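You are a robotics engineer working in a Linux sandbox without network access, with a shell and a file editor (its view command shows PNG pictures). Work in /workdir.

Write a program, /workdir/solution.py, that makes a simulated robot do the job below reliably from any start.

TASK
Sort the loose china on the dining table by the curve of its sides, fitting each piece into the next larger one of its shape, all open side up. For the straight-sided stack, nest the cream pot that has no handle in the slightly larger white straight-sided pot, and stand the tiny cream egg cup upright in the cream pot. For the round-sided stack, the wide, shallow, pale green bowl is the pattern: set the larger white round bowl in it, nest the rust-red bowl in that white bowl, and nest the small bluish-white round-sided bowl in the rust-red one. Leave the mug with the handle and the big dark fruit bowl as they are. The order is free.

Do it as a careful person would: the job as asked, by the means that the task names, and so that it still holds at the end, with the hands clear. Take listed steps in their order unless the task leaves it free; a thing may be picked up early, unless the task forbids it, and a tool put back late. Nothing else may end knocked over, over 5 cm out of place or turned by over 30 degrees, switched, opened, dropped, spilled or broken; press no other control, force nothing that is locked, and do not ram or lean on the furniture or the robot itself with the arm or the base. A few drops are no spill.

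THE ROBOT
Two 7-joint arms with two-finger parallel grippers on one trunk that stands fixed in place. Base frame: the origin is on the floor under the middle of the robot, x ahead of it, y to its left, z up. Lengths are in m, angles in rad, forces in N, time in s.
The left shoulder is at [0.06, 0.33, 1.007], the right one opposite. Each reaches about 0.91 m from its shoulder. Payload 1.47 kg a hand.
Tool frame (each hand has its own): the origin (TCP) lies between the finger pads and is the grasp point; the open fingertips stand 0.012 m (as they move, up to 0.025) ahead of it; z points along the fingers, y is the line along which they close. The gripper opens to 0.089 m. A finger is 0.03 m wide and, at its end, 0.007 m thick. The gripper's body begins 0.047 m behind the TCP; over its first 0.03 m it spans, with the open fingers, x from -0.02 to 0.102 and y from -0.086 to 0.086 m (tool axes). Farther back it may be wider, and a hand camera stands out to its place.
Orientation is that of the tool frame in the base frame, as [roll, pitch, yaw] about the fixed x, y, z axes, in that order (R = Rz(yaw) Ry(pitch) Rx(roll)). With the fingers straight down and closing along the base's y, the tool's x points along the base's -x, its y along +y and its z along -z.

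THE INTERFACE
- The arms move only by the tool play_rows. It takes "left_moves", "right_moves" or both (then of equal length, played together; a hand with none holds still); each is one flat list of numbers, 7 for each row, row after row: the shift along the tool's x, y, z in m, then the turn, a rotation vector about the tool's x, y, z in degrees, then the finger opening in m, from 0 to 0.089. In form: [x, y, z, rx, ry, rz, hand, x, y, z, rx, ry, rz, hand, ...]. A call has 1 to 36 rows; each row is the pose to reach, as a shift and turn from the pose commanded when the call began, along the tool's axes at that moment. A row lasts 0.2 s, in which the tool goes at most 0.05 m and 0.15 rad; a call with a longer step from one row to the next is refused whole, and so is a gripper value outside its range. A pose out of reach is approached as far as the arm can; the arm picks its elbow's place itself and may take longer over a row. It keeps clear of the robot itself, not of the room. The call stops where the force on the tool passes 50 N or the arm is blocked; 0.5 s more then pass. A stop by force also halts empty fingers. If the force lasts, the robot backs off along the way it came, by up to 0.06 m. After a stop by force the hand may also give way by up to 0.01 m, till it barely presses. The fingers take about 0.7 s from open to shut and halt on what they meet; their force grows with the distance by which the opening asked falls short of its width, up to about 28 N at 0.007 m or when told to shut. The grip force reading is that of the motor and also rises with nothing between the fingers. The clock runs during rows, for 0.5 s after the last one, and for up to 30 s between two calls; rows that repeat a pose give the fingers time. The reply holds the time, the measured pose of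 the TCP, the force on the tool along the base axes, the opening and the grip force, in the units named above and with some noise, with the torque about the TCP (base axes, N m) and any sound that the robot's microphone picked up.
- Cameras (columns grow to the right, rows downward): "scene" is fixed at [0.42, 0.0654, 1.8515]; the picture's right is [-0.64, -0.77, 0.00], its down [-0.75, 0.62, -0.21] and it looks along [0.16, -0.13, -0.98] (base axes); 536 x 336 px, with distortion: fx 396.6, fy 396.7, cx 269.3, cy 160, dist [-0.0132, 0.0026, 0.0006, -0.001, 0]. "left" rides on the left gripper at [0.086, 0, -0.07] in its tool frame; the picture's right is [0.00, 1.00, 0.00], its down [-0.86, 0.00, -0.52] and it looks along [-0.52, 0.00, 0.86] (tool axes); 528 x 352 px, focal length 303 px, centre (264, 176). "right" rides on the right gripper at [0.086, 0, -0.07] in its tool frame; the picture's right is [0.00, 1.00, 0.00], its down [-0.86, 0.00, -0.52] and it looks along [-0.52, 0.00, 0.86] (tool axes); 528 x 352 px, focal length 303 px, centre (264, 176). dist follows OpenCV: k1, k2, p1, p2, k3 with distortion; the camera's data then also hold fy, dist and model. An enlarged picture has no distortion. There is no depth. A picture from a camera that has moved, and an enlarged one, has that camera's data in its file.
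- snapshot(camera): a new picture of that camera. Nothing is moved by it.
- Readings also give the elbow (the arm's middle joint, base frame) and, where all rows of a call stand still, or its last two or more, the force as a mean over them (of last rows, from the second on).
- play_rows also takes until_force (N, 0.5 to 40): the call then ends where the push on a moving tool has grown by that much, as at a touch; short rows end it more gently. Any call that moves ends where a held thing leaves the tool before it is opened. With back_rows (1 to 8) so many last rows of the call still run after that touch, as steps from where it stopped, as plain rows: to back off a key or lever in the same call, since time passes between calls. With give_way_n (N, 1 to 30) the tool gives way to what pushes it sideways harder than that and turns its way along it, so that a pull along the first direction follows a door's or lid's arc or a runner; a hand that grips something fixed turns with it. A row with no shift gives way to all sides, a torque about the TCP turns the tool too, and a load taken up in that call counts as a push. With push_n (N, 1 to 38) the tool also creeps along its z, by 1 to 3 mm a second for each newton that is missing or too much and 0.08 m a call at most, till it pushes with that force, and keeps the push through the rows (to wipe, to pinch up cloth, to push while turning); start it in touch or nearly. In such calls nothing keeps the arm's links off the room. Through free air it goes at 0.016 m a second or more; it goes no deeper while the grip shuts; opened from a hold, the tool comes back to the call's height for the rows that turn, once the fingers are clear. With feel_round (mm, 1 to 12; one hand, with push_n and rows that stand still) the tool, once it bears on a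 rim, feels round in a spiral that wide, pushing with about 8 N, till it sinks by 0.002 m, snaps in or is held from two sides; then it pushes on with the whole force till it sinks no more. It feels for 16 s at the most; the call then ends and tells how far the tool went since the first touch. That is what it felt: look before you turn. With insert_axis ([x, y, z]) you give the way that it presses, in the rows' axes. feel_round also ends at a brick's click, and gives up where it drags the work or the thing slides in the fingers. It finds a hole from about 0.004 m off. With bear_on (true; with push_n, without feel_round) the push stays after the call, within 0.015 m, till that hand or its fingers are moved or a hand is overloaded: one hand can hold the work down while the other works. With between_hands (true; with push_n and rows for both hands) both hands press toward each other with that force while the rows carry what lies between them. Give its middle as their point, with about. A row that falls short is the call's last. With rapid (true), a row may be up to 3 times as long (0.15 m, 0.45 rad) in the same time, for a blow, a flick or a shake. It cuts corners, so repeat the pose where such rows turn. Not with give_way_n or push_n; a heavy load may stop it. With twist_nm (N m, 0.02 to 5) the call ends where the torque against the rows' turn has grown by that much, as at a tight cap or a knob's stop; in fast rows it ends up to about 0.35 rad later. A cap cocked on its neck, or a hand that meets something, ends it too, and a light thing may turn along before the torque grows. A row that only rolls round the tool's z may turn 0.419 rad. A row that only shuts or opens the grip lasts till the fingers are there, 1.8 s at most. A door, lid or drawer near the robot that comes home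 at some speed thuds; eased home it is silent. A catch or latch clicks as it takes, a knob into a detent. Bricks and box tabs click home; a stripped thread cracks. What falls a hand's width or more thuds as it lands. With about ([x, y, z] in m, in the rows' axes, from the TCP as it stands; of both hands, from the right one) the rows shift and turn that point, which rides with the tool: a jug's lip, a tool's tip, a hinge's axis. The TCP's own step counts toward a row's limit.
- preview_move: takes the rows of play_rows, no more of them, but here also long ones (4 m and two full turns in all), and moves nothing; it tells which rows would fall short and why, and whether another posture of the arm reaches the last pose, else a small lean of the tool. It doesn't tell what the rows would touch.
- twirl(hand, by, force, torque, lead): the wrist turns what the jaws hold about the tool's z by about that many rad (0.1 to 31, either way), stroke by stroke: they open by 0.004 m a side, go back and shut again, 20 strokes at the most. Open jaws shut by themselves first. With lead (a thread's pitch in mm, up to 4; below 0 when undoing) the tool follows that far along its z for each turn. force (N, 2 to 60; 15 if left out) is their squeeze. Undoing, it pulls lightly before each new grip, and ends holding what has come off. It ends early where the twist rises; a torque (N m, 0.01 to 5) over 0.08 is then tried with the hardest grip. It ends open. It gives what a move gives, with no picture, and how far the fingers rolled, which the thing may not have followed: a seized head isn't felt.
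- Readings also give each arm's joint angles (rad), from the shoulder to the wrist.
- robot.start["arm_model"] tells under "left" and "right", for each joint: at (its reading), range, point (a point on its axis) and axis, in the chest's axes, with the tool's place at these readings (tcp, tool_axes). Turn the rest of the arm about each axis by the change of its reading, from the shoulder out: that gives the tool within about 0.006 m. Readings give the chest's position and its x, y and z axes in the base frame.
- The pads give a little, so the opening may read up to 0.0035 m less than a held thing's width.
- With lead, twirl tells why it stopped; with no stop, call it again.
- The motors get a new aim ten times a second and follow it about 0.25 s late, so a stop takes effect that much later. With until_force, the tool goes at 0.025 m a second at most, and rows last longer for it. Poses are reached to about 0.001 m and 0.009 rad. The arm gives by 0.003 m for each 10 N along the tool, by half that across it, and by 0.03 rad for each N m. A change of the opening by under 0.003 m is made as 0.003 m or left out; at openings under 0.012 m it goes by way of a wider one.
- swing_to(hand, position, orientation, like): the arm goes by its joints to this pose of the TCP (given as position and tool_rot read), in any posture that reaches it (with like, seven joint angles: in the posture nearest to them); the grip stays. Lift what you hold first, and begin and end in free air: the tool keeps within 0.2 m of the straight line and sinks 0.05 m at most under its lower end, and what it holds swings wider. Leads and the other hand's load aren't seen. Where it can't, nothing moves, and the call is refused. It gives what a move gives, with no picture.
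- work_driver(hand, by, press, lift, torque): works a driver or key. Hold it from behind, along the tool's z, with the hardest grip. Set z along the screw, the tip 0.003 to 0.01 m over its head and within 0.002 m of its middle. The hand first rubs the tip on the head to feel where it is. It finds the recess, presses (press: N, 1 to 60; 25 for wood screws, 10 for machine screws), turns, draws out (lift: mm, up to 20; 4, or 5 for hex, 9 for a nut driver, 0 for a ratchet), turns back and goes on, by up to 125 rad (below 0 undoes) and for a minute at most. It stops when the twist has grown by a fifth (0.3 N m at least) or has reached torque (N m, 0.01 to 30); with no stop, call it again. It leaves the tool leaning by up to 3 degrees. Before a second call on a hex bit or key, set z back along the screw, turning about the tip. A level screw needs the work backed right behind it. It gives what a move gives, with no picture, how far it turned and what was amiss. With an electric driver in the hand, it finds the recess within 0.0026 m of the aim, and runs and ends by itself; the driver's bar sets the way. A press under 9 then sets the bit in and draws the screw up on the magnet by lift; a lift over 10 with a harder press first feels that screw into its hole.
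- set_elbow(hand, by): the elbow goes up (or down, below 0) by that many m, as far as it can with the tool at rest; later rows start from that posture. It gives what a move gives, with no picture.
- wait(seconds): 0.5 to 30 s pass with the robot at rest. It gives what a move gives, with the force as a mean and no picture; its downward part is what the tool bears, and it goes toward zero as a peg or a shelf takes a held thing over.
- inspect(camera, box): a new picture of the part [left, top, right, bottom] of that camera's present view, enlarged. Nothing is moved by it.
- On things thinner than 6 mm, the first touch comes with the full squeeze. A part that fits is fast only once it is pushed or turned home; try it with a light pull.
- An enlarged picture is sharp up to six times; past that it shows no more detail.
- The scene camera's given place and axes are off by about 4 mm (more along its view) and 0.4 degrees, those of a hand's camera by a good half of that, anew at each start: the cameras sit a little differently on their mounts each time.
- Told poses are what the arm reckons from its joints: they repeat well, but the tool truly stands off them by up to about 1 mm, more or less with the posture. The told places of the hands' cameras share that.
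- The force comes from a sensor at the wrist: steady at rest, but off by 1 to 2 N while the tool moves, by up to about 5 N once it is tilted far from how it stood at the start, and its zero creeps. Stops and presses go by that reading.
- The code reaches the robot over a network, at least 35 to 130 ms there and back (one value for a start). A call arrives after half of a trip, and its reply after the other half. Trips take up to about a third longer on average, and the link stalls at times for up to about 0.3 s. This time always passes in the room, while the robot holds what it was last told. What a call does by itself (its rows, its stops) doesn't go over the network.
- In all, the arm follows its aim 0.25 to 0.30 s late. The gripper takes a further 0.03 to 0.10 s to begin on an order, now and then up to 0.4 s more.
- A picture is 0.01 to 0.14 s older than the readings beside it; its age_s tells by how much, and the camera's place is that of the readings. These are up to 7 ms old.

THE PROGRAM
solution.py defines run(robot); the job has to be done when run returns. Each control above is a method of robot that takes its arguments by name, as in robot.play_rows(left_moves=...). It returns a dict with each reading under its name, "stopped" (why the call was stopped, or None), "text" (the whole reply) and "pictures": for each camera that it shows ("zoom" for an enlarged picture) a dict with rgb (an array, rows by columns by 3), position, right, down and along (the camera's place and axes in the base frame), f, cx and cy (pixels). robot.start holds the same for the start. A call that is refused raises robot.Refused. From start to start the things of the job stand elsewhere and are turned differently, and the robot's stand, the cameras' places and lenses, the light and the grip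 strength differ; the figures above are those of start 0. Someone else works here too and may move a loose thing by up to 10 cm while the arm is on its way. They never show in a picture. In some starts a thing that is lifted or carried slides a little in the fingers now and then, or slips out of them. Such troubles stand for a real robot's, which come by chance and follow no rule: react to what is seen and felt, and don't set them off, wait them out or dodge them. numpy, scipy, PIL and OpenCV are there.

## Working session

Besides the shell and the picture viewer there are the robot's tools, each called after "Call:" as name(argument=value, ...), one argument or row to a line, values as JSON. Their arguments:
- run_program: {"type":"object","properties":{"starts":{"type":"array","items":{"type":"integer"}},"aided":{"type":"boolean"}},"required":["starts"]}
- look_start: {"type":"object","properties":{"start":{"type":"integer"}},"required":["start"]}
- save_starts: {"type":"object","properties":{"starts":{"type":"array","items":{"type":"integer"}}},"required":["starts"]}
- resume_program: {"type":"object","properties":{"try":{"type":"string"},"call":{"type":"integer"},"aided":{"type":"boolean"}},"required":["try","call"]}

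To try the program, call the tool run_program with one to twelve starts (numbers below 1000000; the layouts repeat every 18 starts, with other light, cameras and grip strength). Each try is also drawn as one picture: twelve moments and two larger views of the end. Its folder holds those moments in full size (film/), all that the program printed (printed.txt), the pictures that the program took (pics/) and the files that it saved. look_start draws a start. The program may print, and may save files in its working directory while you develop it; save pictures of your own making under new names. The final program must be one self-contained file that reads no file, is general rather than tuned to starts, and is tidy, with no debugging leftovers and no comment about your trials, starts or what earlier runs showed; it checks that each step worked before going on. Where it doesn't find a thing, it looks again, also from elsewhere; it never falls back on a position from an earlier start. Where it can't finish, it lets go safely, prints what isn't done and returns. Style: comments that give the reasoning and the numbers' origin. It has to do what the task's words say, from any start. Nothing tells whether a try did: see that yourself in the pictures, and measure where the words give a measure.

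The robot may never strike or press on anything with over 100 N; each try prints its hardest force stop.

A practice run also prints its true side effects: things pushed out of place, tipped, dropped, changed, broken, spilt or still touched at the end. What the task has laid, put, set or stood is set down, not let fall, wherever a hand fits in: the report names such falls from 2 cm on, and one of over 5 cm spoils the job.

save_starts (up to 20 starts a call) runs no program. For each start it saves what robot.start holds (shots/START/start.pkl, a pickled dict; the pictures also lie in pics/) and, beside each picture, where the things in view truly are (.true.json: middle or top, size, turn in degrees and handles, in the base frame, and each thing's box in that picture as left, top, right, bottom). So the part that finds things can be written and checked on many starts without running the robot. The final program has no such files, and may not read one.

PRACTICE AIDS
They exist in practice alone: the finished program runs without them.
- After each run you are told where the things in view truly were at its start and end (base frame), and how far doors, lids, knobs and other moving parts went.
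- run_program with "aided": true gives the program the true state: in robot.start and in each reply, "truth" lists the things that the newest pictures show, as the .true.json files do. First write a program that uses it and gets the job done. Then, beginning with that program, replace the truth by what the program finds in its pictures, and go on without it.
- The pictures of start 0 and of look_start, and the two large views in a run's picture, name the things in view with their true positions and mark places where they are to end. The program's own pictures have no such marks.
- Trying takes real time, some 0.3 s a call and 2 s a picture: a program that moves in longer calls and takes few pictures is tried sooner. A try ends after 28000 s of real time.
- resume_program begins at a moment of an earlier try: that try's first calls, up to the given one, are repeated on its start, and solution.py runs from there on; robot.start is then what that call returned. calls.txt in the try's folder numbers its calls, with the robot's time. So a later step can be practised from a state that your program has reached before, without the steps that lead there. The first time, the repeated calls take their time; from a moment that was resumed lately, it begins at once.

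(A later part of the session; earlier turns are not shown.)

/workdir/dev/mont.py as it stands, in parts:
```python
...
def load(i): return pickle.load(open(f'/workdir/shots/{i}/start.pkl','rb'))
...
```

View /workdir/dev/m0.png

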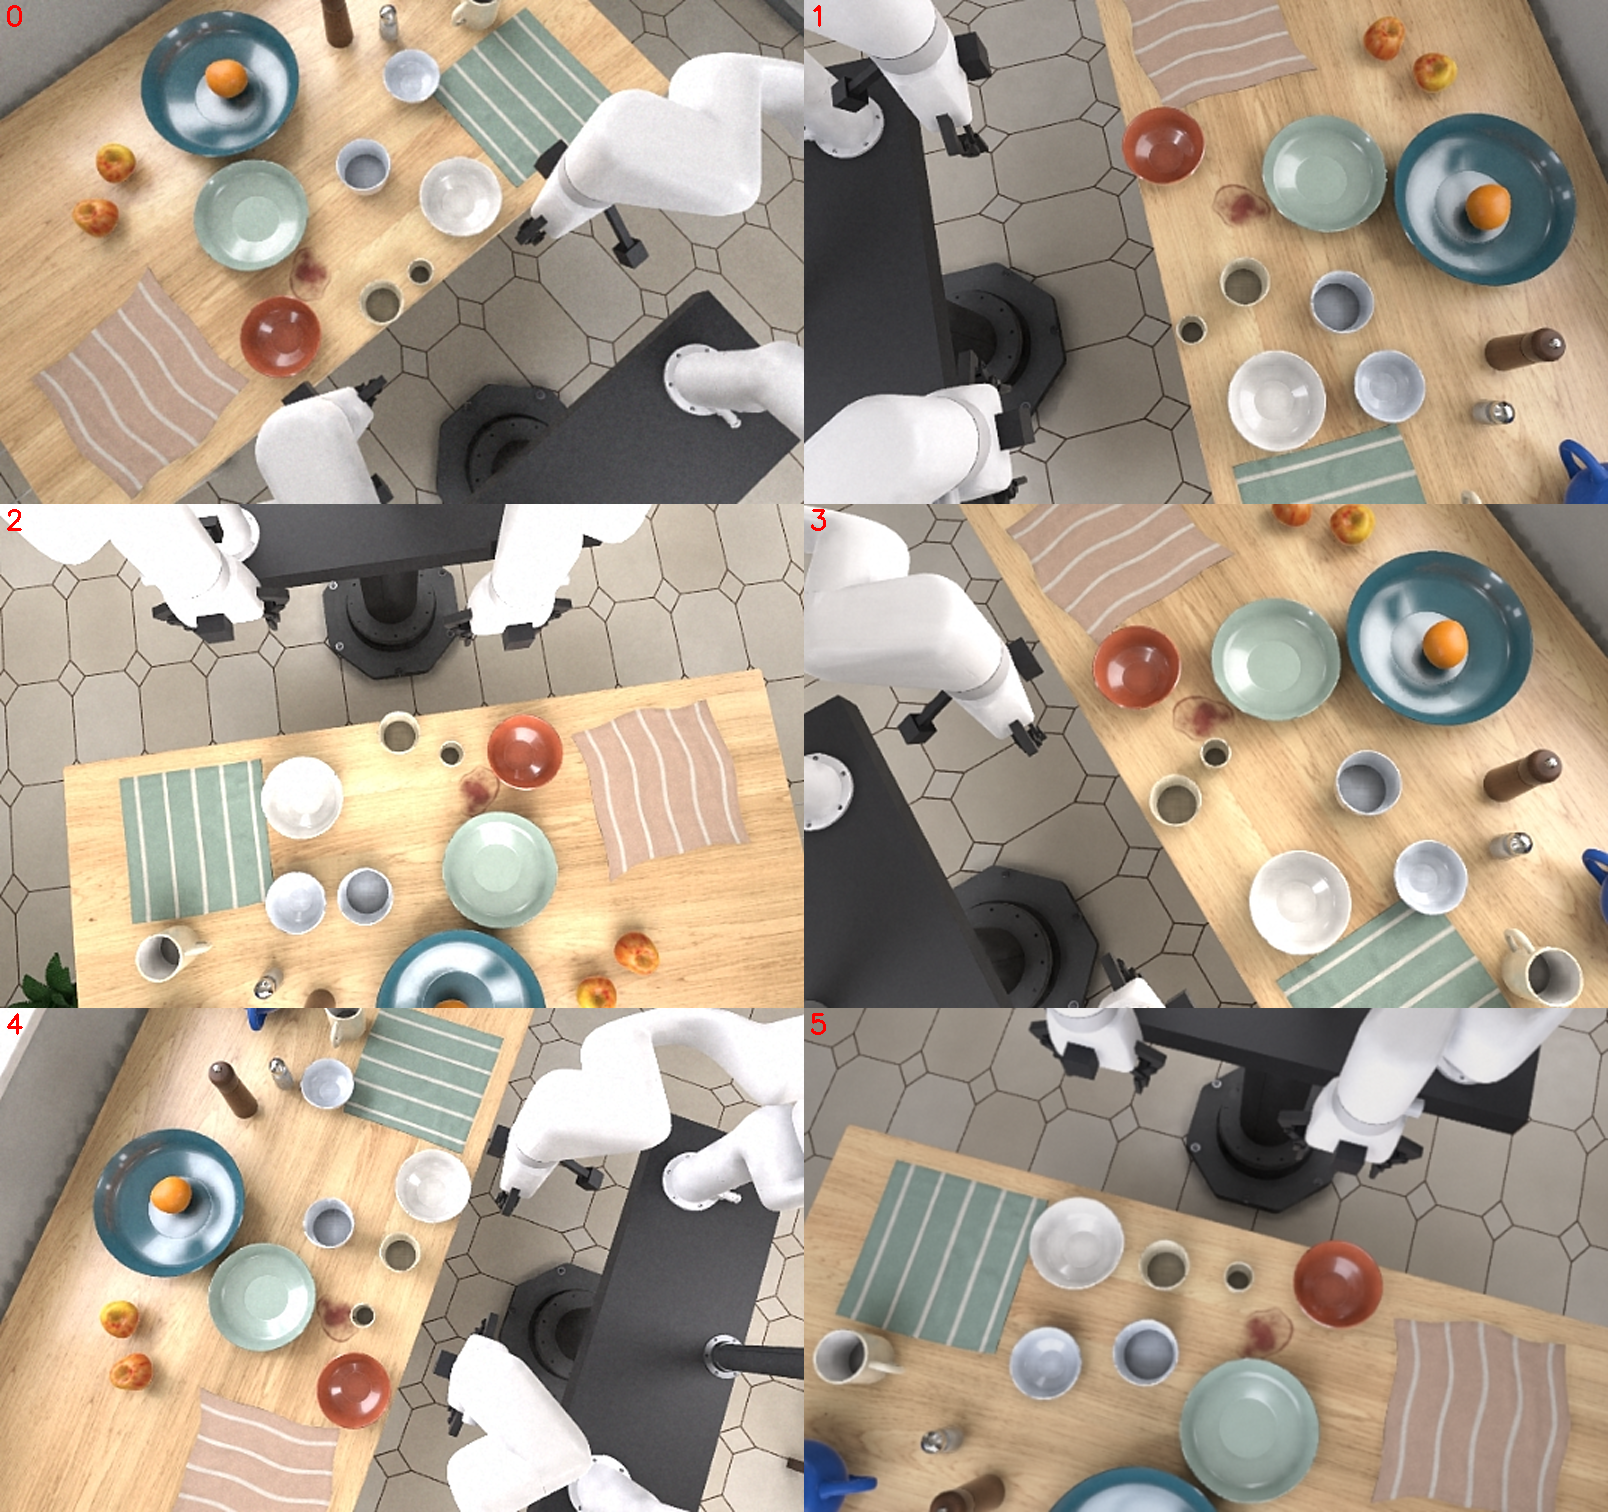

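View /workdir/dev/m1.png

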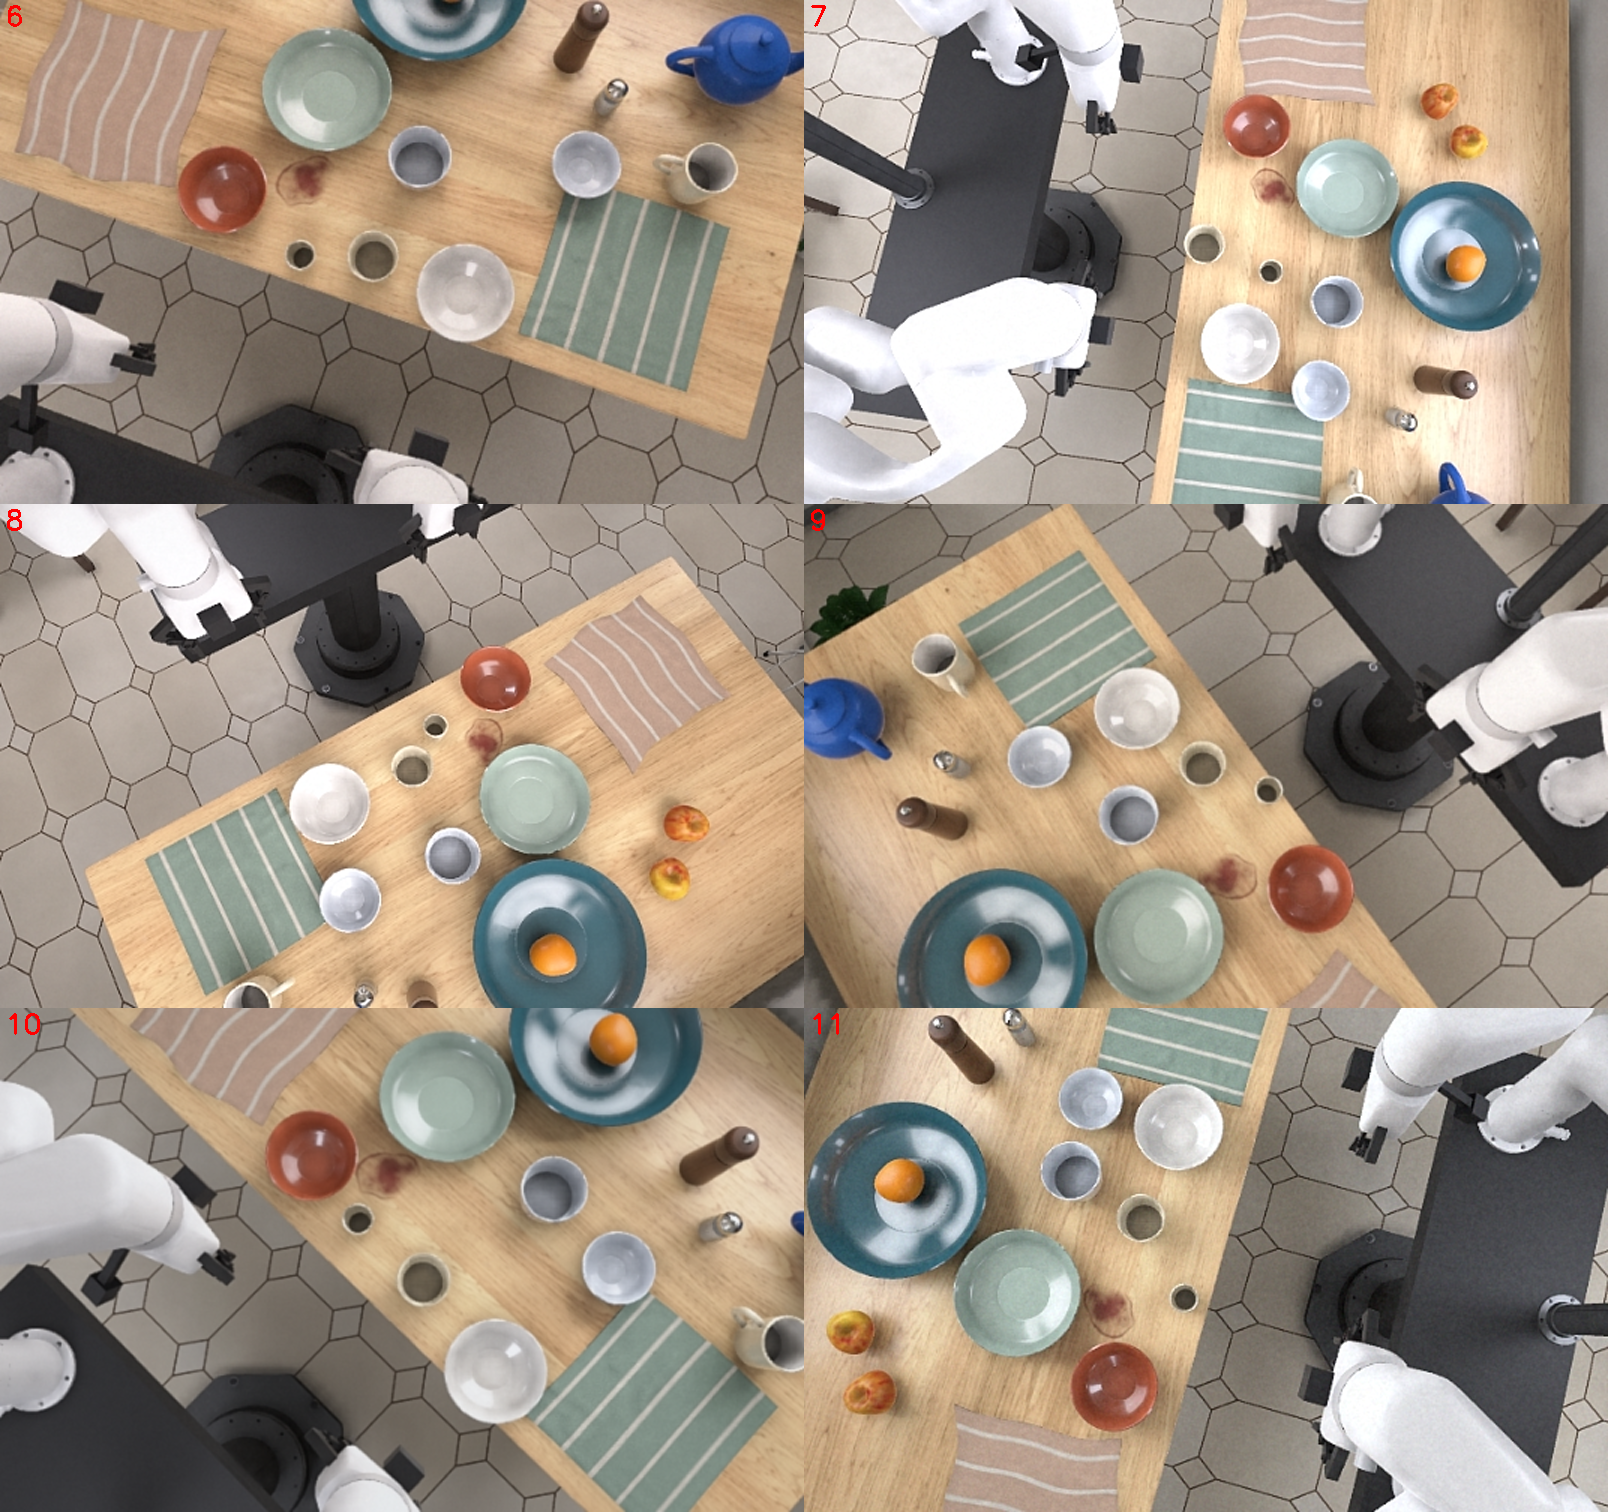

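View /workdir/dev/m2.png

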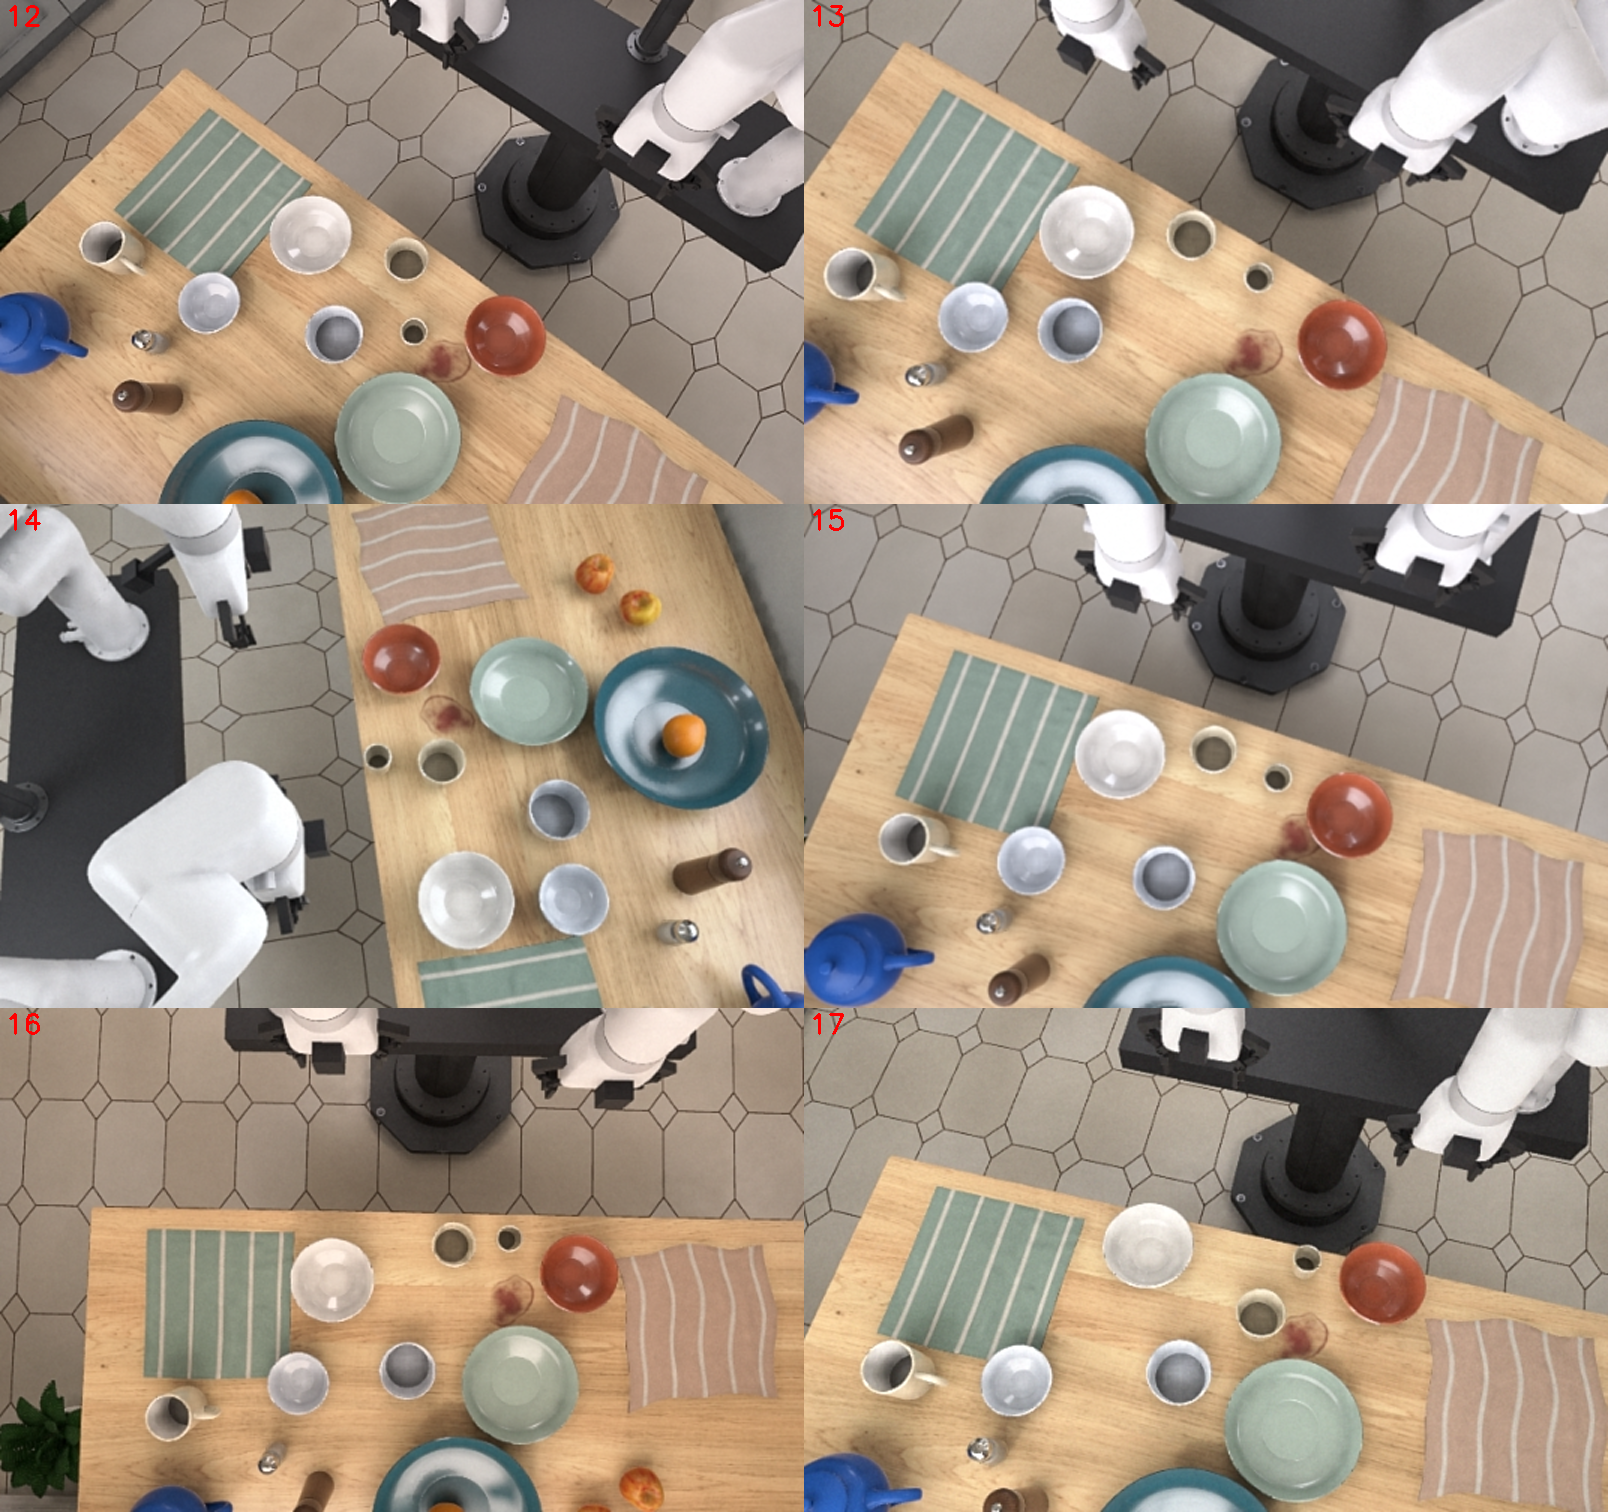

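```bash
cd /workdir && cat > dev/tr.py <<'E'
import pickle, json
for i in range(18):
    s=pickle.load(open(f'/workdir/shots/{i}/start.pkl','rb'))
    allt={}
    for c in ('scene','left','right'):
        for o in json.load(open(f'/workdir/shots/{i}/pics/000_{c}.true.json'))['things']: allt.setdefault(o['name'],o)
    g=lambda n: (allt[n].get('centre') or allt[n].get('top'))
    print(i,' '.join(f"{n[:8]}:{g(n)[0]:.3f},{g(n)[1]:.3f}" for n in ['egg cup','sugar pot','sugar basin1','cereal bowl','soup bowl','dessert dish','pasta bowl4']),[allt[n]['tilt'] for n in ['cereal bowl','soup bowl','dessert dish']])
    for n,o in allt.items():
        if n not in ['egg cup','sugar pot','sugar basin1','cereal bowl','soup bowl','dessert dish','pasta bowl4','counter sugar','cereal bowl4','soup bowl3']: print('      ',o)
E
python3 dev/tr.py; pip list 2>/dev/null; python3 --version
```

```text
0 egg cup:0.530,-0.059 sugar po:0.532,0.029 sugar ba:0.748,-0.105 cereal b:0.589,-0.204 soup bow:0.597,0.200 dessert :0.834,-0.292 pasta bo:0.810,0.110 [0, 0, 0]
1 egg cup:0.579,-0.193 sugar po:0.680,-0.140 sugar ba:0.820,-0.210 cereal b:0.680,-0.330 soup bow:0.607,0.118 dessert :0.856,-0.352 pasta bo:0.860,0.010 [0, 0, 0]
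2 egg cup:0.588,0.055 sugar po:0.536,-0.037 sugar ba:0.821,-0.138 cereal b:0.630,-0.230 soup bow:0.605,0.188 dessert :0.817,-0.265 pasta bo:0.810,0.110 [0, 0, 0]
3 egg cup:0.644,0.028 sugar po:0.552,-0.004 sugar ba:0.816,-0.137 cereal b:0.630,-0.230 soup bow:0.610,0.210 dessert :0.817,-0.304 pasta bo:0.810,0.110 [0, 0, 1]
4 egg cup:0.612,0.176 sugar po:0.587,0.036 sugar ba:0.738,0.031 cereal b:0.572,-0.111 soup bow:0.578,0.312 dessert :0.851,-0.243 pasta bo:0.810,0.210 [0, 0, 0]
       {'name': 'sugar basin', 'centre': [0.738, 0.031, 0.79], 'size': [0.1, 0.095, 0.06], 'yaw': -105.0, 'tilt': 0, 'foot_top_z': [0.76, 0.82], 'box': [202, 127, 236, 161]}
       {'name': 'napkin', 'centre': [0.679, -0.348, 0.761], 'corners': [[0.541, -0.211, 0.766], [0.541, -0.489, 0.761], [0.818, -0.485, 0.761], [0.808, -0.21, 0.762]], 'top_z': 0.766, 'own_corners': [[0.818, -0.485, 0.761], [0.808, -0.21, 0.762], [0.541, -0.211, 0.766], [0.541, -0.489, 0.761]], 'lies_open': 0.99, 'box': [229, -6, 336, 98]}
5 egg cup:0.590,0.035 sugar po:0.604,-0.084 sugar ba:0.743,-0.072 cereal b:0.607,-0.228 soup bow:0.562,0.186 dessert :0.799,-0.217 pasta bo:0.810,0.110 [0, 0, 0]
       {'name': 'sugar basin', 'centre': [0.743, -0.072, 0.79], 'size': [0.1, 0.095, 0.06], 'yaw': -167.0, 'tilt': 0, 'foot_top_z': [0.76, 0.82], 'box': [206, 207, 250, 252]}
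       {'name': 'pasta bowl', 'centre': [0.81, 0.11, 0.783], 'size': [0.21, 0.205, 0.047], 'yaw': 90.0, 'tilt': 0, 'foot_top_z': [0.76, 0.807], 'box': [250, 234, 344, 330]}
6 egg cup:0.540,0.054 sugar po:0.575,-0.054 sugar ba:0.748,-0.071 cereal b:0.569,-0.207 soup bow:0.596,0.203 dessert :0.827,-0.325 pasta bo:0.810,0.110 [0, 0, 1]
7 egg cup:0.674,-0.084 sugar po:0.536,-0.048 sugar ba:0.806,-0.127 cereal b:0.630,-0.230 soup bow:0.610,0.210 dessert :0.793,-0.297 pasta bo:0.810,0.110 [0, 0, 1]
8 egg cup:0.596,-0.081 sugar po:0.645,-0.161 sugar ba:0.825,-0.181 cereal b:0.630,-0.330 soup bow:0.573,0.069 dessert :0.801,-0.379 pasta bo:0.810,0.010 [0, 0, 0]
9 egg cup:0.525,0.019 sugar po:0.592,-0.082 sugar ba:0.744,-0.079 cereal b:0.630,-0.230 soup bow:0.566,0.189 dessert :0.817,-0.255 pasta bo:0.810,0.110 [0, 0, 0]
10 egg cup:0.576,0.123 sugar po:0.578,-0.012 sugar ba:0.812,-0.059 cereal b:0.555,-0.180 soup bow:0.596,0.240 dessert :0.795,-0.210 pasta bo:0.810,0.160 [0, 0, 0]
11 egg cup:0.542,0.145 sugar po:0.647,0.037 sugar ba:0.781,-0.007 cereal b:0.630,-0.130 soup bow:0.610,0.310 dessert :0.790,-0.140 pasta bo:0.810,0.210 [0, 0, 0]
12 egg cup:0.706,-0.024 sugar po:0.611,-0.113 sugar ba:0.794,-0.130 cereal b:0.680,-0.280 soup bow:0.617,0.106 dessert :0.886,-0.345 pasta bo:0.860,0.060 [0, 0, 0]
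13 egg cup:0.554,0.044 sugar po:0.550,-0.083 sugar ba:0.775,-0.169 cereal b:0.630,-0.230 soup bow:0.581,0.207 dessert :0.837,-0.315 pasta bo:0.810,0.110 [0, 0, 0]
       {'name': 'napkin', 'centre': [0.679, -0.448, 0.761], 'corners': [[0.541, -0.311, 0.766], [0.541, -0.589, 0.761], [0.818, -0.585, 0.761], [0.808, -0.31, 0.762]], 'top_z': 0.766, 'own_corners': [[0.818, -0.585, 0.761], [0.808, -0.31, 0.762], [0.541, -0.311, 0.766], [0.541, -0.589, 0.761]], 'lies_open': 0.99, 'box': [33, 59, 184, 195]}
       {'name': 'sugar basin', 'centre': [0.775, -0.169, 0.79], 'size': [0.1, 0.095, 0.06], 'yaw': 179.0, 'tilt': 0, 'foot_top_z': [0.76, 0.82], 'box': [156, 199, 200, 241]}
14 egg cup:0.526,-0.024 sugar po:0.632,-0.050 sugar ba:0.807,-0.163 cereal b:0.630,-0.280 soup bow:0.594,0.148 dessert :0.800,-0.305 pasta bo:0.810,0.060 [0, 0, 0]
15 egg cup:0.583,0.131 sugar po:0.573,0.015 sugar ba:0.797,0.006 cereal b:0.630,-0.130 soup bow:0.606,0.260 dessert :0.841,-0.209 pasta bo:0.810,0.210 [0, 0, 0]
       {'name': 'napkin', 'centre': [0.679, -0.348, 0.761], 'corners': [[0.541, -0.211, 0.766], [0.541, -0.489, 0.761], [0.818, -0.485, 0.761], [0.808, -0.21, 0.762]], 'top_z': 0.766, 'own_corners': [[0.818, -0.485, 0.761], [0.808, -0.21, 0.762], [0.541, -0.211, 0.766], [0.541, -0.489, 0.761]], 'lies_open': 0.99, 'box': [61, 97, 197, 220]}
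16 egg cup:0.549,0.088 sugar po:0.562,-0.013 sugar ba:0.787,-0.092 cereal b:0.630,-0.230 soup bow:0.610,0.210 dessert :0.816,-0.287 pasta bo:0.810,0.110 [0, 0, 0]
17 egg cup:0.539,-0.019 sugar po:0.649,-0.075 sugar ba:0.771,-0.178 cereal b:0.579,-0.280 soup bow:0.555,0.105 dessert :0.840,-0.421 pasta bo:0.810,0.010 [0, 0, 0]
       {'name': 'napkin', 'centre': [0.697, 0.353, 0.761], 'corners': [[0.547, 0.475, 0.761], [0.58, 0.196, 0.761], [0.867, 0.22, 0.762], [0.833, 0.5, 0.764]], 'top_z': 0.764, 'own_corners': [[0.867, 0.22, 0.762], [0.833, 0.5, 0.764], [0.547, 0.475, 0.761], [0.58, 0.196, 0.761]], 'lies_open': 1.0, 'box': [409, 207, 536, 338]}
Python 3.13.15
```

```bash
cd /workdir && cat > dev/base.py <<'E'
import pickle
import numpy as np, cv2
from scipy.spatial.transform import Rotation as Rot

def frame(z, y):
    z=np.array(z,float); z/=np.linalg.norm(z); y=np.array(y,float); y-=z*(y@z); y/=np.linalg.norm(y)
    return np.column_stack([np.cross(y,z),y,z])
class Bot:
    def __init__(s,robot):
        s.r=robot; s.st=dict(robot.start); s.open={'left':0.089,'right':0.089}; s.log=[]
    def upd(s,rep):
        s.st.update({k:v for k,v in rep.items()}); return rep
    def pose(s,h):
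        return np.array(s.st[h+'_position']),Rot.from_euler('xyz',s.st[h+'_tool_rot']).as_matrix()
    def move(s,h,p=None,R=None,op=None,step=0.04,**kw):
        p0,R0=s.pose(h)
        p=p0 if p is None else np.array(p,float); R=R0 if R is None else R
        if op is not None: s.open[h]=op
        d=R0.T@(p-p0); w=Rot.from_matrix(R0.T@R).as_rotvec()
        n=max(1,int(np.ceil(max(np.linalg.norm(d)/step,np.linalg.norm(w)/0.13))))
        n=min(n,36)
        rows=[]
        for i in range(1,n+1): rows+=list(d*i/n)+list(np.degrees(w*i/n))+[s.open[h]]
        rep=s.upd(s.r.play_rows(**{h+'_moves':[float(x) for x in rows]},**kw))
        print(h,'->',np.round(p,4),'got',rep[h+'_position'],'rot err',round(float(np.linalg.norm(Rot.from_matrix(s.pose(h)[1].T@R).as_rotvec())),3),'F',rep[h+'_force'],'T',rep[h+'_ft_torque'],'op',rep[h+'_opening'],rep[h+'_finger_force'],rep['stopped'],'t',rep['t'])
        return rep
    def grip(s,h,op):
        s.open[h]=op
        rep=s.upd(s.r.play_rows(**{h+'_moves':[0,0,0,0,0,0,op]}))
        print(h,'grip',op,'op',rep[h+'_opening'],rep[h+'_finger_force'],'F',rep[h+'_force'],'T',rep[h+'_ft_torque'],rep['stopped'])
        return rep
    def snap(s,cam,tag='',box=None):
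        rep=s.r.snapshot(camera=cam) if box is None else s.r.inspect(camera=cam,box=[int(b) for b in box])
        s.upd(rep); pic=list(rep['pictures'].values())[0]
        s.log.append((tag,cam,pic,{k:v for k,v in s.st.items() if k not in('pictures','arm_model')}))
        return pic
    def dump(s): pickle.dump(s.log,open('log.pkl','wb'))
def truth(st): return {o['name']:o for o in st['truth']}
def project(pic,P):
    d=np.asarray(P)-pic['position']; z=d@pic['along']
    return np.stack([pic['cx']+pic['f']*(d@pic['right'])/z,pic['cy']+pic.get('fy',pic['f'])*(d@pic['down'])/z],-1)
E
cat > dev/e1.py <<'E'
def run(robot):
    b=Bot(robot); T=truth(robot.start); print(robot.start['truth'])
    sc=robot.start['pictures']['scene']
    for n in ['egg cup','sugar pot','sugar basin1','cereal bowl','soup bowl','dessert dish']:
        c=T[n].get('centre') or T[n]['top']; u,v=project(sc,c)
        pic=b.snap('scene',n,[u-45,v-30,u+45,v+30]); print({k:(v if k!='rgb' else v.shape) for k,v in pic.items()})
    print(b.st['text'])
    # side views
    a=np.radians(50)
    R=frame([np.sin(a),0,-np.cos(a)],[0,1,0])
    rep=b.move('left',[0.42,0.2,0.93],R); print(rep['text'], rep['pictures'].keys())
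    b.snap('left','side')
    b.move('right',[0.42,-0.15,0.93],R)
    b.snap('right','side')
    b.move('left',[0.40,0.2,0.88],R); b.snap('left','side')
    b.move('right',[0.40,-0.2,0.88],R); b.snap('right','side')
    b.move('right',[0.40,-0.02,0.88],R); b.snap('right','side')
    b.snap('right','sidez',[132,0,396,176])
    b.dump()
E
cat dev/base.py dev/e1.py > solution.py
```

```text
(no output)
```

Call:
run_program(
  starts=[0],
  aided=true,
)

```text
start 0: the program ran to its end; ended at 12 s after 17 calls; force stops 0; side effects: none; picture: runs/002_start0/film.png
truly, at the start (base frame, m): sugar pot middle [0.532, 0.029, 0.788], turned -95.0 degrees; sugar basin1 top [0.748, -0.105, 0.765], turned 8.0 degrees; egg cup middle [0.53, -0.059, 0.784], turned 4.0 degrees; counter sugar top [0.532, 0.029, 0.765], turned -95.0 degrees; cereal bowl middle [0.589, -0.204, 0.788], turned 11.0 degrees; pasta bowl4 top [0.81, 0.11, 0.767], turned 90.0 degrees; soup bowl middle [0.597, 0.2, 0.791], turned 77.0 degrees; cereal bowl4 top [0.589, -0.204, 0.767], turned 11.0 degrees; dessert dish middle [0.834, -0.292, 0.783], turned 1.0 degrees; soup bowl3 top [0.597, 0.2, 0.767], turned 77.0 degrees
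truly, at the end (base frame, m): sugar pot middle [0.532, 0.029, 0.788], turned -95.0 degrees; sugar basin1 top [0.748, -0.105, 0.765], turned 8.0 degrees; egg cup middle [0.53, -0.059, 0.784], turned 4.0 degrees; counter sugar top [0.532, 0.029, 0.765], turned -95.0 degrees; cereal bowl middle [0.589, -0.204, 0.788], turned 11.0 degrees; pasta bowl4 top [0.81, 0.11, 0.767], turned 90.0 degrees; soup bowl middle [0.597, 0.2, 0.791], turned 77.0 degrees; cereal bowl4 top [0.589, -0.204, 0.767], turned 11.0 degrees; dessert dish middle [0.834, -0.292, 0.783], turned 1.0 degrees; soup bowl3 top [0.597, 0.2, 0.767], turned 77.0 degrees; sugar basin middle [0.748, -0.105, 0.79], turned 8.0 degrees; napkin middle [0.697, 0.453, 0.761], its own corners [[0.867, 0.32, 0.762], [0.833, 0.6, 0.764], [0.547, 0.575, 0.761], [0.58, 0.296, 0.761]], 100% lying open; pasta bowl middle [0.81, 0.11, 0.783], turned 90.0 degrees
ray([-0.6389, -0.7693,  0.    ]), 'down': array([-0.7521,  0.6247, -0.2102]), 'along': array([ 0.1617, -0.1343, -0.9777]), 'f': 2188.9, 'cx': 424.2, 'cy': 408.8, 'age_s': 0.102, 'rgb': (332, 536, 3)}
{'position': array([0.42  , 0.0654, 1.8515]), 'right': array([-0.6389, -0.7693,  0.    ]), 'down': array([-0.7521,  0.6247, -0.2102]), 'along': array([ 0.1617, -0.1343, -0.9777]), 'f': 2188.9, 'cx': 76.0, 'cy': 309.5, 'age_s': 0.122, 'rgb': (332, 536, 3)}
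{'position': array([0.42  , 0.0654, 1.8515]), 'right': array([-0.6389, -0.7693,  0.    ]), 'down': array([-0.7521,  0.6247, -0.2102]), 'along': array([ 0.1617, -0.1343, -0.9777]), 'f': 2192.0, 'cx': 722.8, 'cy': -193.7, 'age_s': 0.112, 'rgb': (332, 536, 3)}
{'position': array([0.42  , 0.0654, 1.8515]), 'right': array([-0.6389, -0.7693,  0.    ]), 'down': array([-0.7521,  0.6247, -0.2102]), 'along': array([ 0.1617, -0.1343, -0.9777]), 'f': 2182.7, 'cx': 252.6, 'cy': 755.9, 'age_s': 0.102, 'rgb': (332, 536, 3)}
5.50 times; it has an f, cx and cy of its own
left -> [0.42 0.2  0.93] got [0.4201, 0.1993, 0.9295] rot err 0.004 F [0.1, 0.5, -0.3] T [-0.17, 0.06, 0.0] op 0.0887 0.1 None t 2.8
t: 2.8
left_position: [0.4201, 0.1993, 0.9295]
left_tool_rot: [-3.14, 0.869, -3.138]
left_force: [0.1, 0.5, -0.3]
left_ft_torque: [-0.17, 0.06, 0.0]
left_opening: 0.0887
left_finger_force: 0.1
left_joint angles: [-0.394, -0.721, 0.648, 2.958, -1.121, -0.19, -1.635]
left_elbow: [-0.077, 0.239, 1.2551]
right_position: [0.4457, -0.2089, 1.1113]
right_tool_rot: [-3.142, 0.0, -3.14]
right_force: [-0.2, -0.1, -0.1]
right_ft_torque: [0.02, -0.02, 0.0]
right_opening: 0.0887
right_finger_force: 0.0
right_joint angles: [1.684, -0.597, -0.984, 1.85, -0.489, 1.641, -2.391]
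right_elbow: [0.119, -0.465, 1.2661]
left joints allow a turn about the tool's z of: [1.92, -1.396]
chest position: [0.0001, -0.0, 1.0068]
chest axes: [[1.0, 0.0, -0.0001], [0.0, 1.0, 0.0], [0.0001, 0.0, 1.0]] dict_keys([])
right -> [ 0.42 -0.15  0.93] got [0.4198, -0.1499, 0.9302] rot err 0.001 F [-0.7, 0.4, -0.1] T [-0.06, -0.06, -0.08] op 0.0887 0.1 None t 4.9
left -> [0.4  0.2  0.88] got [0.3995, 0.2011, 0.8802] rot err 0.005 F [0.0, 0.4, 0.7] T [-0.15, 0.17, 0.02] op 0.0887 0.0 None t 7.8
right -> [ 0.4  -0.2   0.88] got [0.4004, -0.1999, 0.8797] rot err 0.002 F [-0.5, 0.3, 0.3] T [-0.06, -0.02, -0.08] op 0.0887 0.0 None t 9.0
right -> [ 0.4  -0.02  0.88] got [0.4007, -0.0213, 0.8799] rot err 0.002 F [-0.6, 0.0, 0.4] T [-0.04, -0.01, -0.03] op 0.0887 0.0 None t 11.5
```

```bash
cd /workdir && ls -R runs/002_start0 | head -60; cat runs/002_start0/calls.txt | cut -c1-200 | head; cat > dev/sheet.py <<'E'
import sys,cv2,numpy as np,pickle
def sheet(ims,out,cols=3,labels=None,scale=1.0):
    ims=[cv2.resize(i,None,fx=scale,fy=scale,interpolation=cv2.INTER_AREA if scale<1 else cv2.INTER_CUBIC) if scale!=1 else i.copy() for i in ims]
    H=max(i.shape[0] for i in ims);W=max(i.shape[1] for i in ims)
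    rows=(len(ims)+cols-1)//cols; S=np.zeros((H*rows,W*cols,3),np.uint8)
    for k,i in enumerate(ims):
        i=np.ascontiguousarray(i)
        if labels: cv2.putText(i,str(labels[k]),(4,16),0,0.55,(0,0,0),3); cv2.putText(i,str(labels[k]),(4,16),0,0.55,(0,255,255),1)
        S[k//cols*H:k//cols*H+i.shape[0],k%cols*W:k%cols*W+i.shape[1]]=i
    cv2.imwrite(out,S)
if __name__=='__main__':
    L=pickle.load(open(sys.argv[1],'rb'))
    if len(sys.argv)>2: L=[L[i] for i in eval(sys.argv[2])]
    sheet([l[2]['rgb'][:,:,::-1] for l in L],'/workdir/dev/sheet.png',int(sys.argv[3]) if len(sys.argv)>3 else 3,[f'{l[0]} {l[1]}' for l in L],float(sys.argv[4]) if len(sys.argv)>4 else 1)
E
python3 dev/sheet.py runs/002_start0/log.pkl
```

```text
runs/002_start0:
calls.txt
film
film.png
log.pkl
pics
printed.txt
solution.py

runs/002_start0/film:
00_0s.png
01_0s.png
02_0s.png
03_8s.png
04_8s.png
05_8s.png
06_8s.png
07_8s.png
08_8s.png
09_12s.png
10_12s.png
11_12s.png

runs/002_start0/pics:
000_left.json
000_left.png
000_right.json
000_right.png
000_scene.json
000_scene.png
001_zoom.json
001_zoom.png
002_zoom.json
002_zoom.png
003_zoom.json
003_zoom.png
004_zoom.json
004_zoom.png
005_zoom.json
005_zoom.png
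006_zoom.json
006_zoom.png
008_left.json
008_left.png
010_right.json
010_right.png
013_left.json
013_left.png
015_right.json
015_right.png
017_right.json
017_right.png
018_zoom.json
018_zoom.png
1 0.1 s inspect
2 0.1 s inspect
3 0.2 s inspect
4 0.3 s inspect
5 0.4 s inspect
6 0.5 s inspect
7 2.8 s play_rows
8 2.9 s snapshot
9 4.9 s play_rows
10 5.0 s snapshot
```

View /workdir/dev/sheet.png

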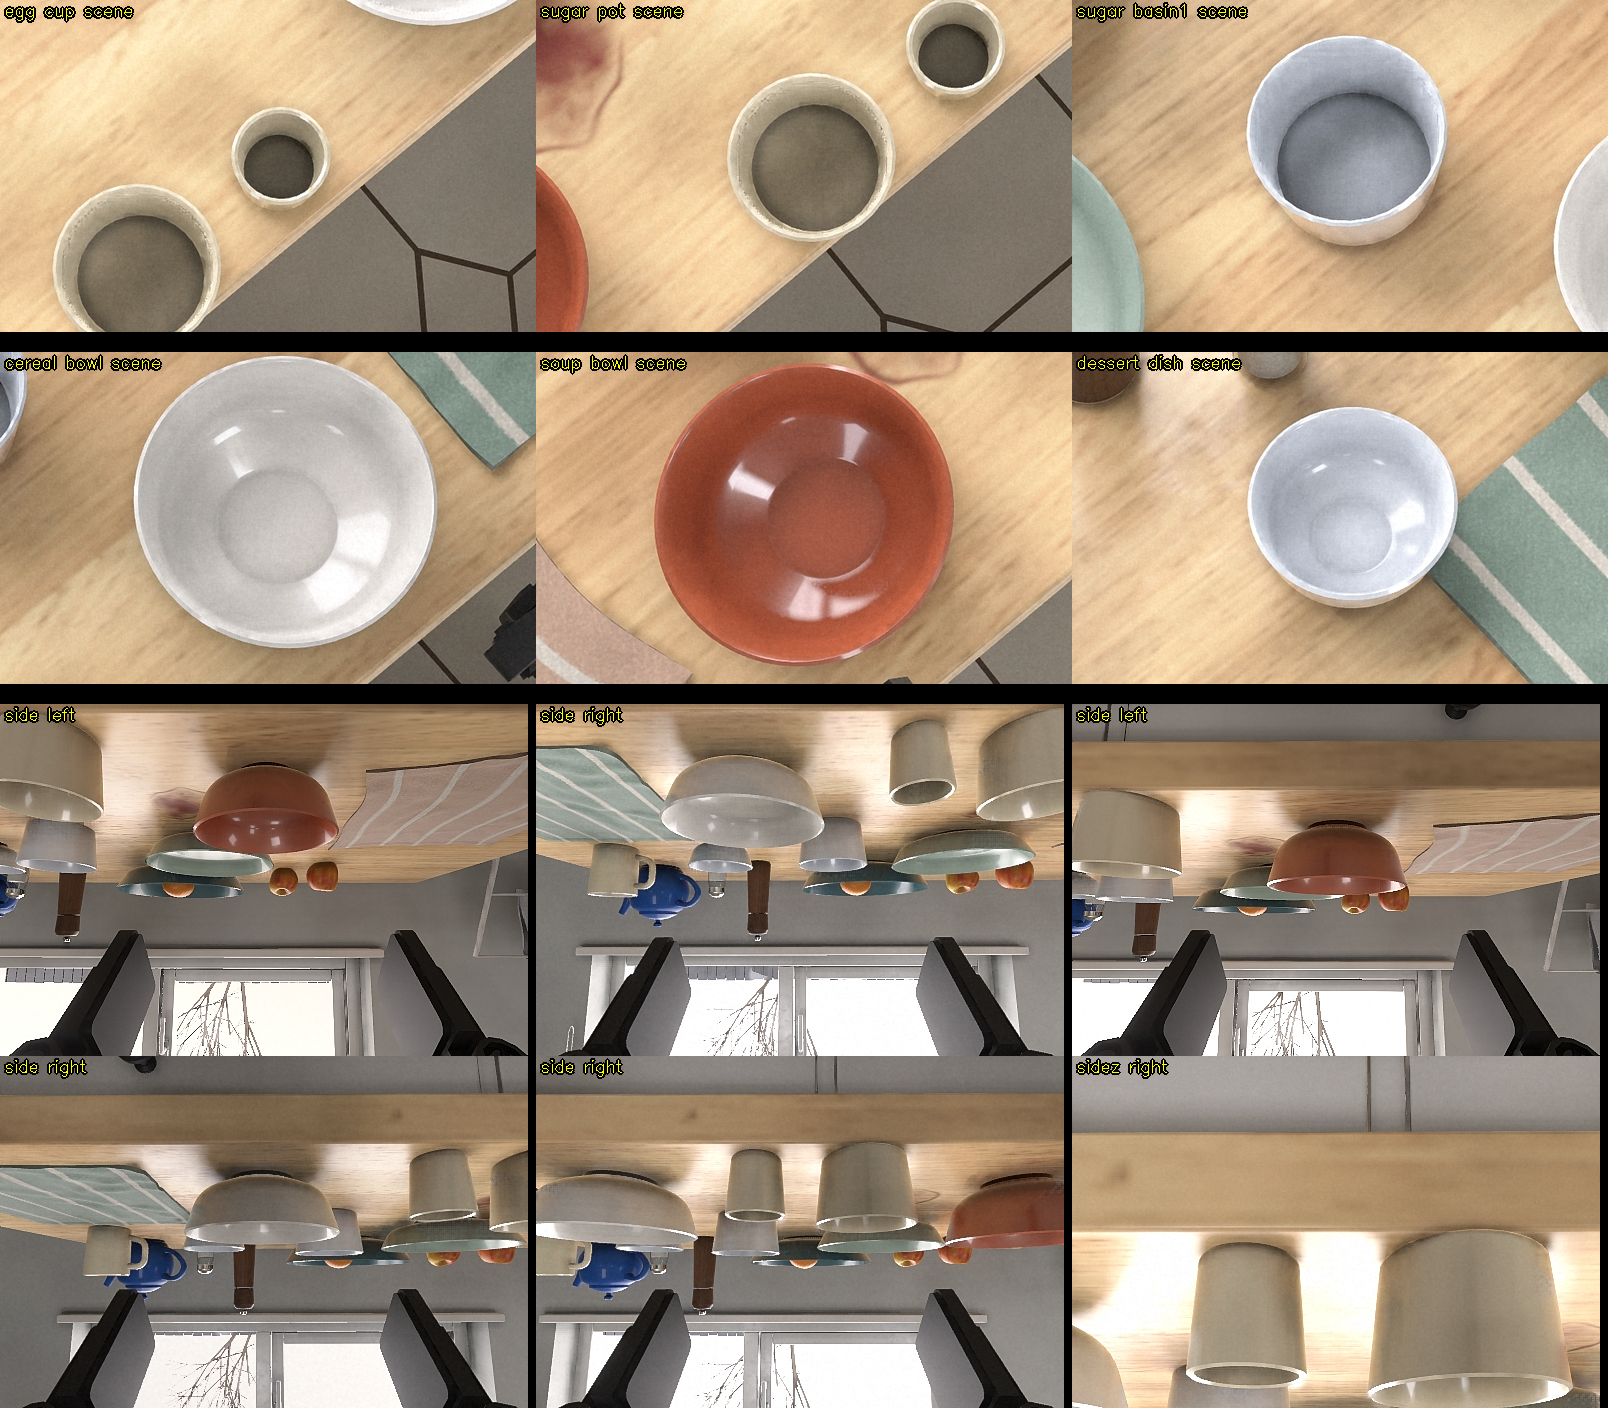

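```bash
cd /workdir && cat > dev/e2.py <<'E'
def zoom_on(b,cam,c,r,tag):
    pic=b.snap(cam,tag+'_full'); u,v=project(pic,c); d=(np.array(c)-pic['position'])@pic['along']; w=max(44,pic['f']*r/d*1.25)
    box=[max(0,u-w),max(0,v-w*2/3),min(528,u+w),min(352,v+w*2/3)]
    b.snap(cam,tag,box)
def run(robot):
    b=Bot(robot); T=truth(robot.start)
    a=np.radians(58)
    R=frame([np.sin(a),0,-np.cos(a)],[0,1,0])
    b.move('left',[0.42,0.25,0.93],R)
    b.move('right',[0.42,-0.2,0.93],R)
    b.move('left',[0.42,0.2,0.845],R)
    zoom_on(b,'left',T['soup bowl']['centre'],0.07,'soup bowl')
    zoom_on(b,'left',[0.81,0.11,0.783],0.105,'pasta bowl')
    b.move('right',[0.42,-0.2,0.845],R)
    zoom_on(b,'right',T['cereal bowl']['centre'],0.075,'cereal bowl')
    b.move('right',[0.42,-0.39,0.845],R)
    zoom_on(b,'right',T['dessert dish']['centre'],0.055,'dessert dish')
    b.move('left',[0.42,0.3,0.93],R)
    b.move('right',[0.42,-0.105,0.845],R)
    zoom_on(b,'right',[0.748,-0.105,0.79],0.05,'sugar basin')
    b.move('right',[0.42,-0.06,0.845],R)
    zoom_on(b,'right',T['egg cup']['centre'],0.035,'egg cup')
    b.move('right',[0.42,0.02,0.845],R)
    zoom_on(b,'right',T['sugar pot']['centre'],0.045,'sugar pot')
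    # look at the left gripper with the right camera
    b.move('right',[0.42,-0.2,1.0],R)
    Rl=frame([0,0,-1],[0,-1,0]) if 0 else frame([0,0,-1],[-1,0,0])
    b.move('left',[0.55,0.12,0.97],Rl)
    Rr=frame([0,np.sin(a),-np.cos(a)],[-1,0,0])
    b.move('right',[0.55,-0.12,1.0],Rr)
    for op in (0.089,0.05,0.02,0.0):
        b.grip('left',op)
        zoom_on(b,'right',[0.55,0.12,1.0],0.085,f'grip{op}')
        b.snap('left',f'own{op}')
    b.dump()
E
cat dev/base.py dev/e2.py > solution.py
```

```text
(no output)
```

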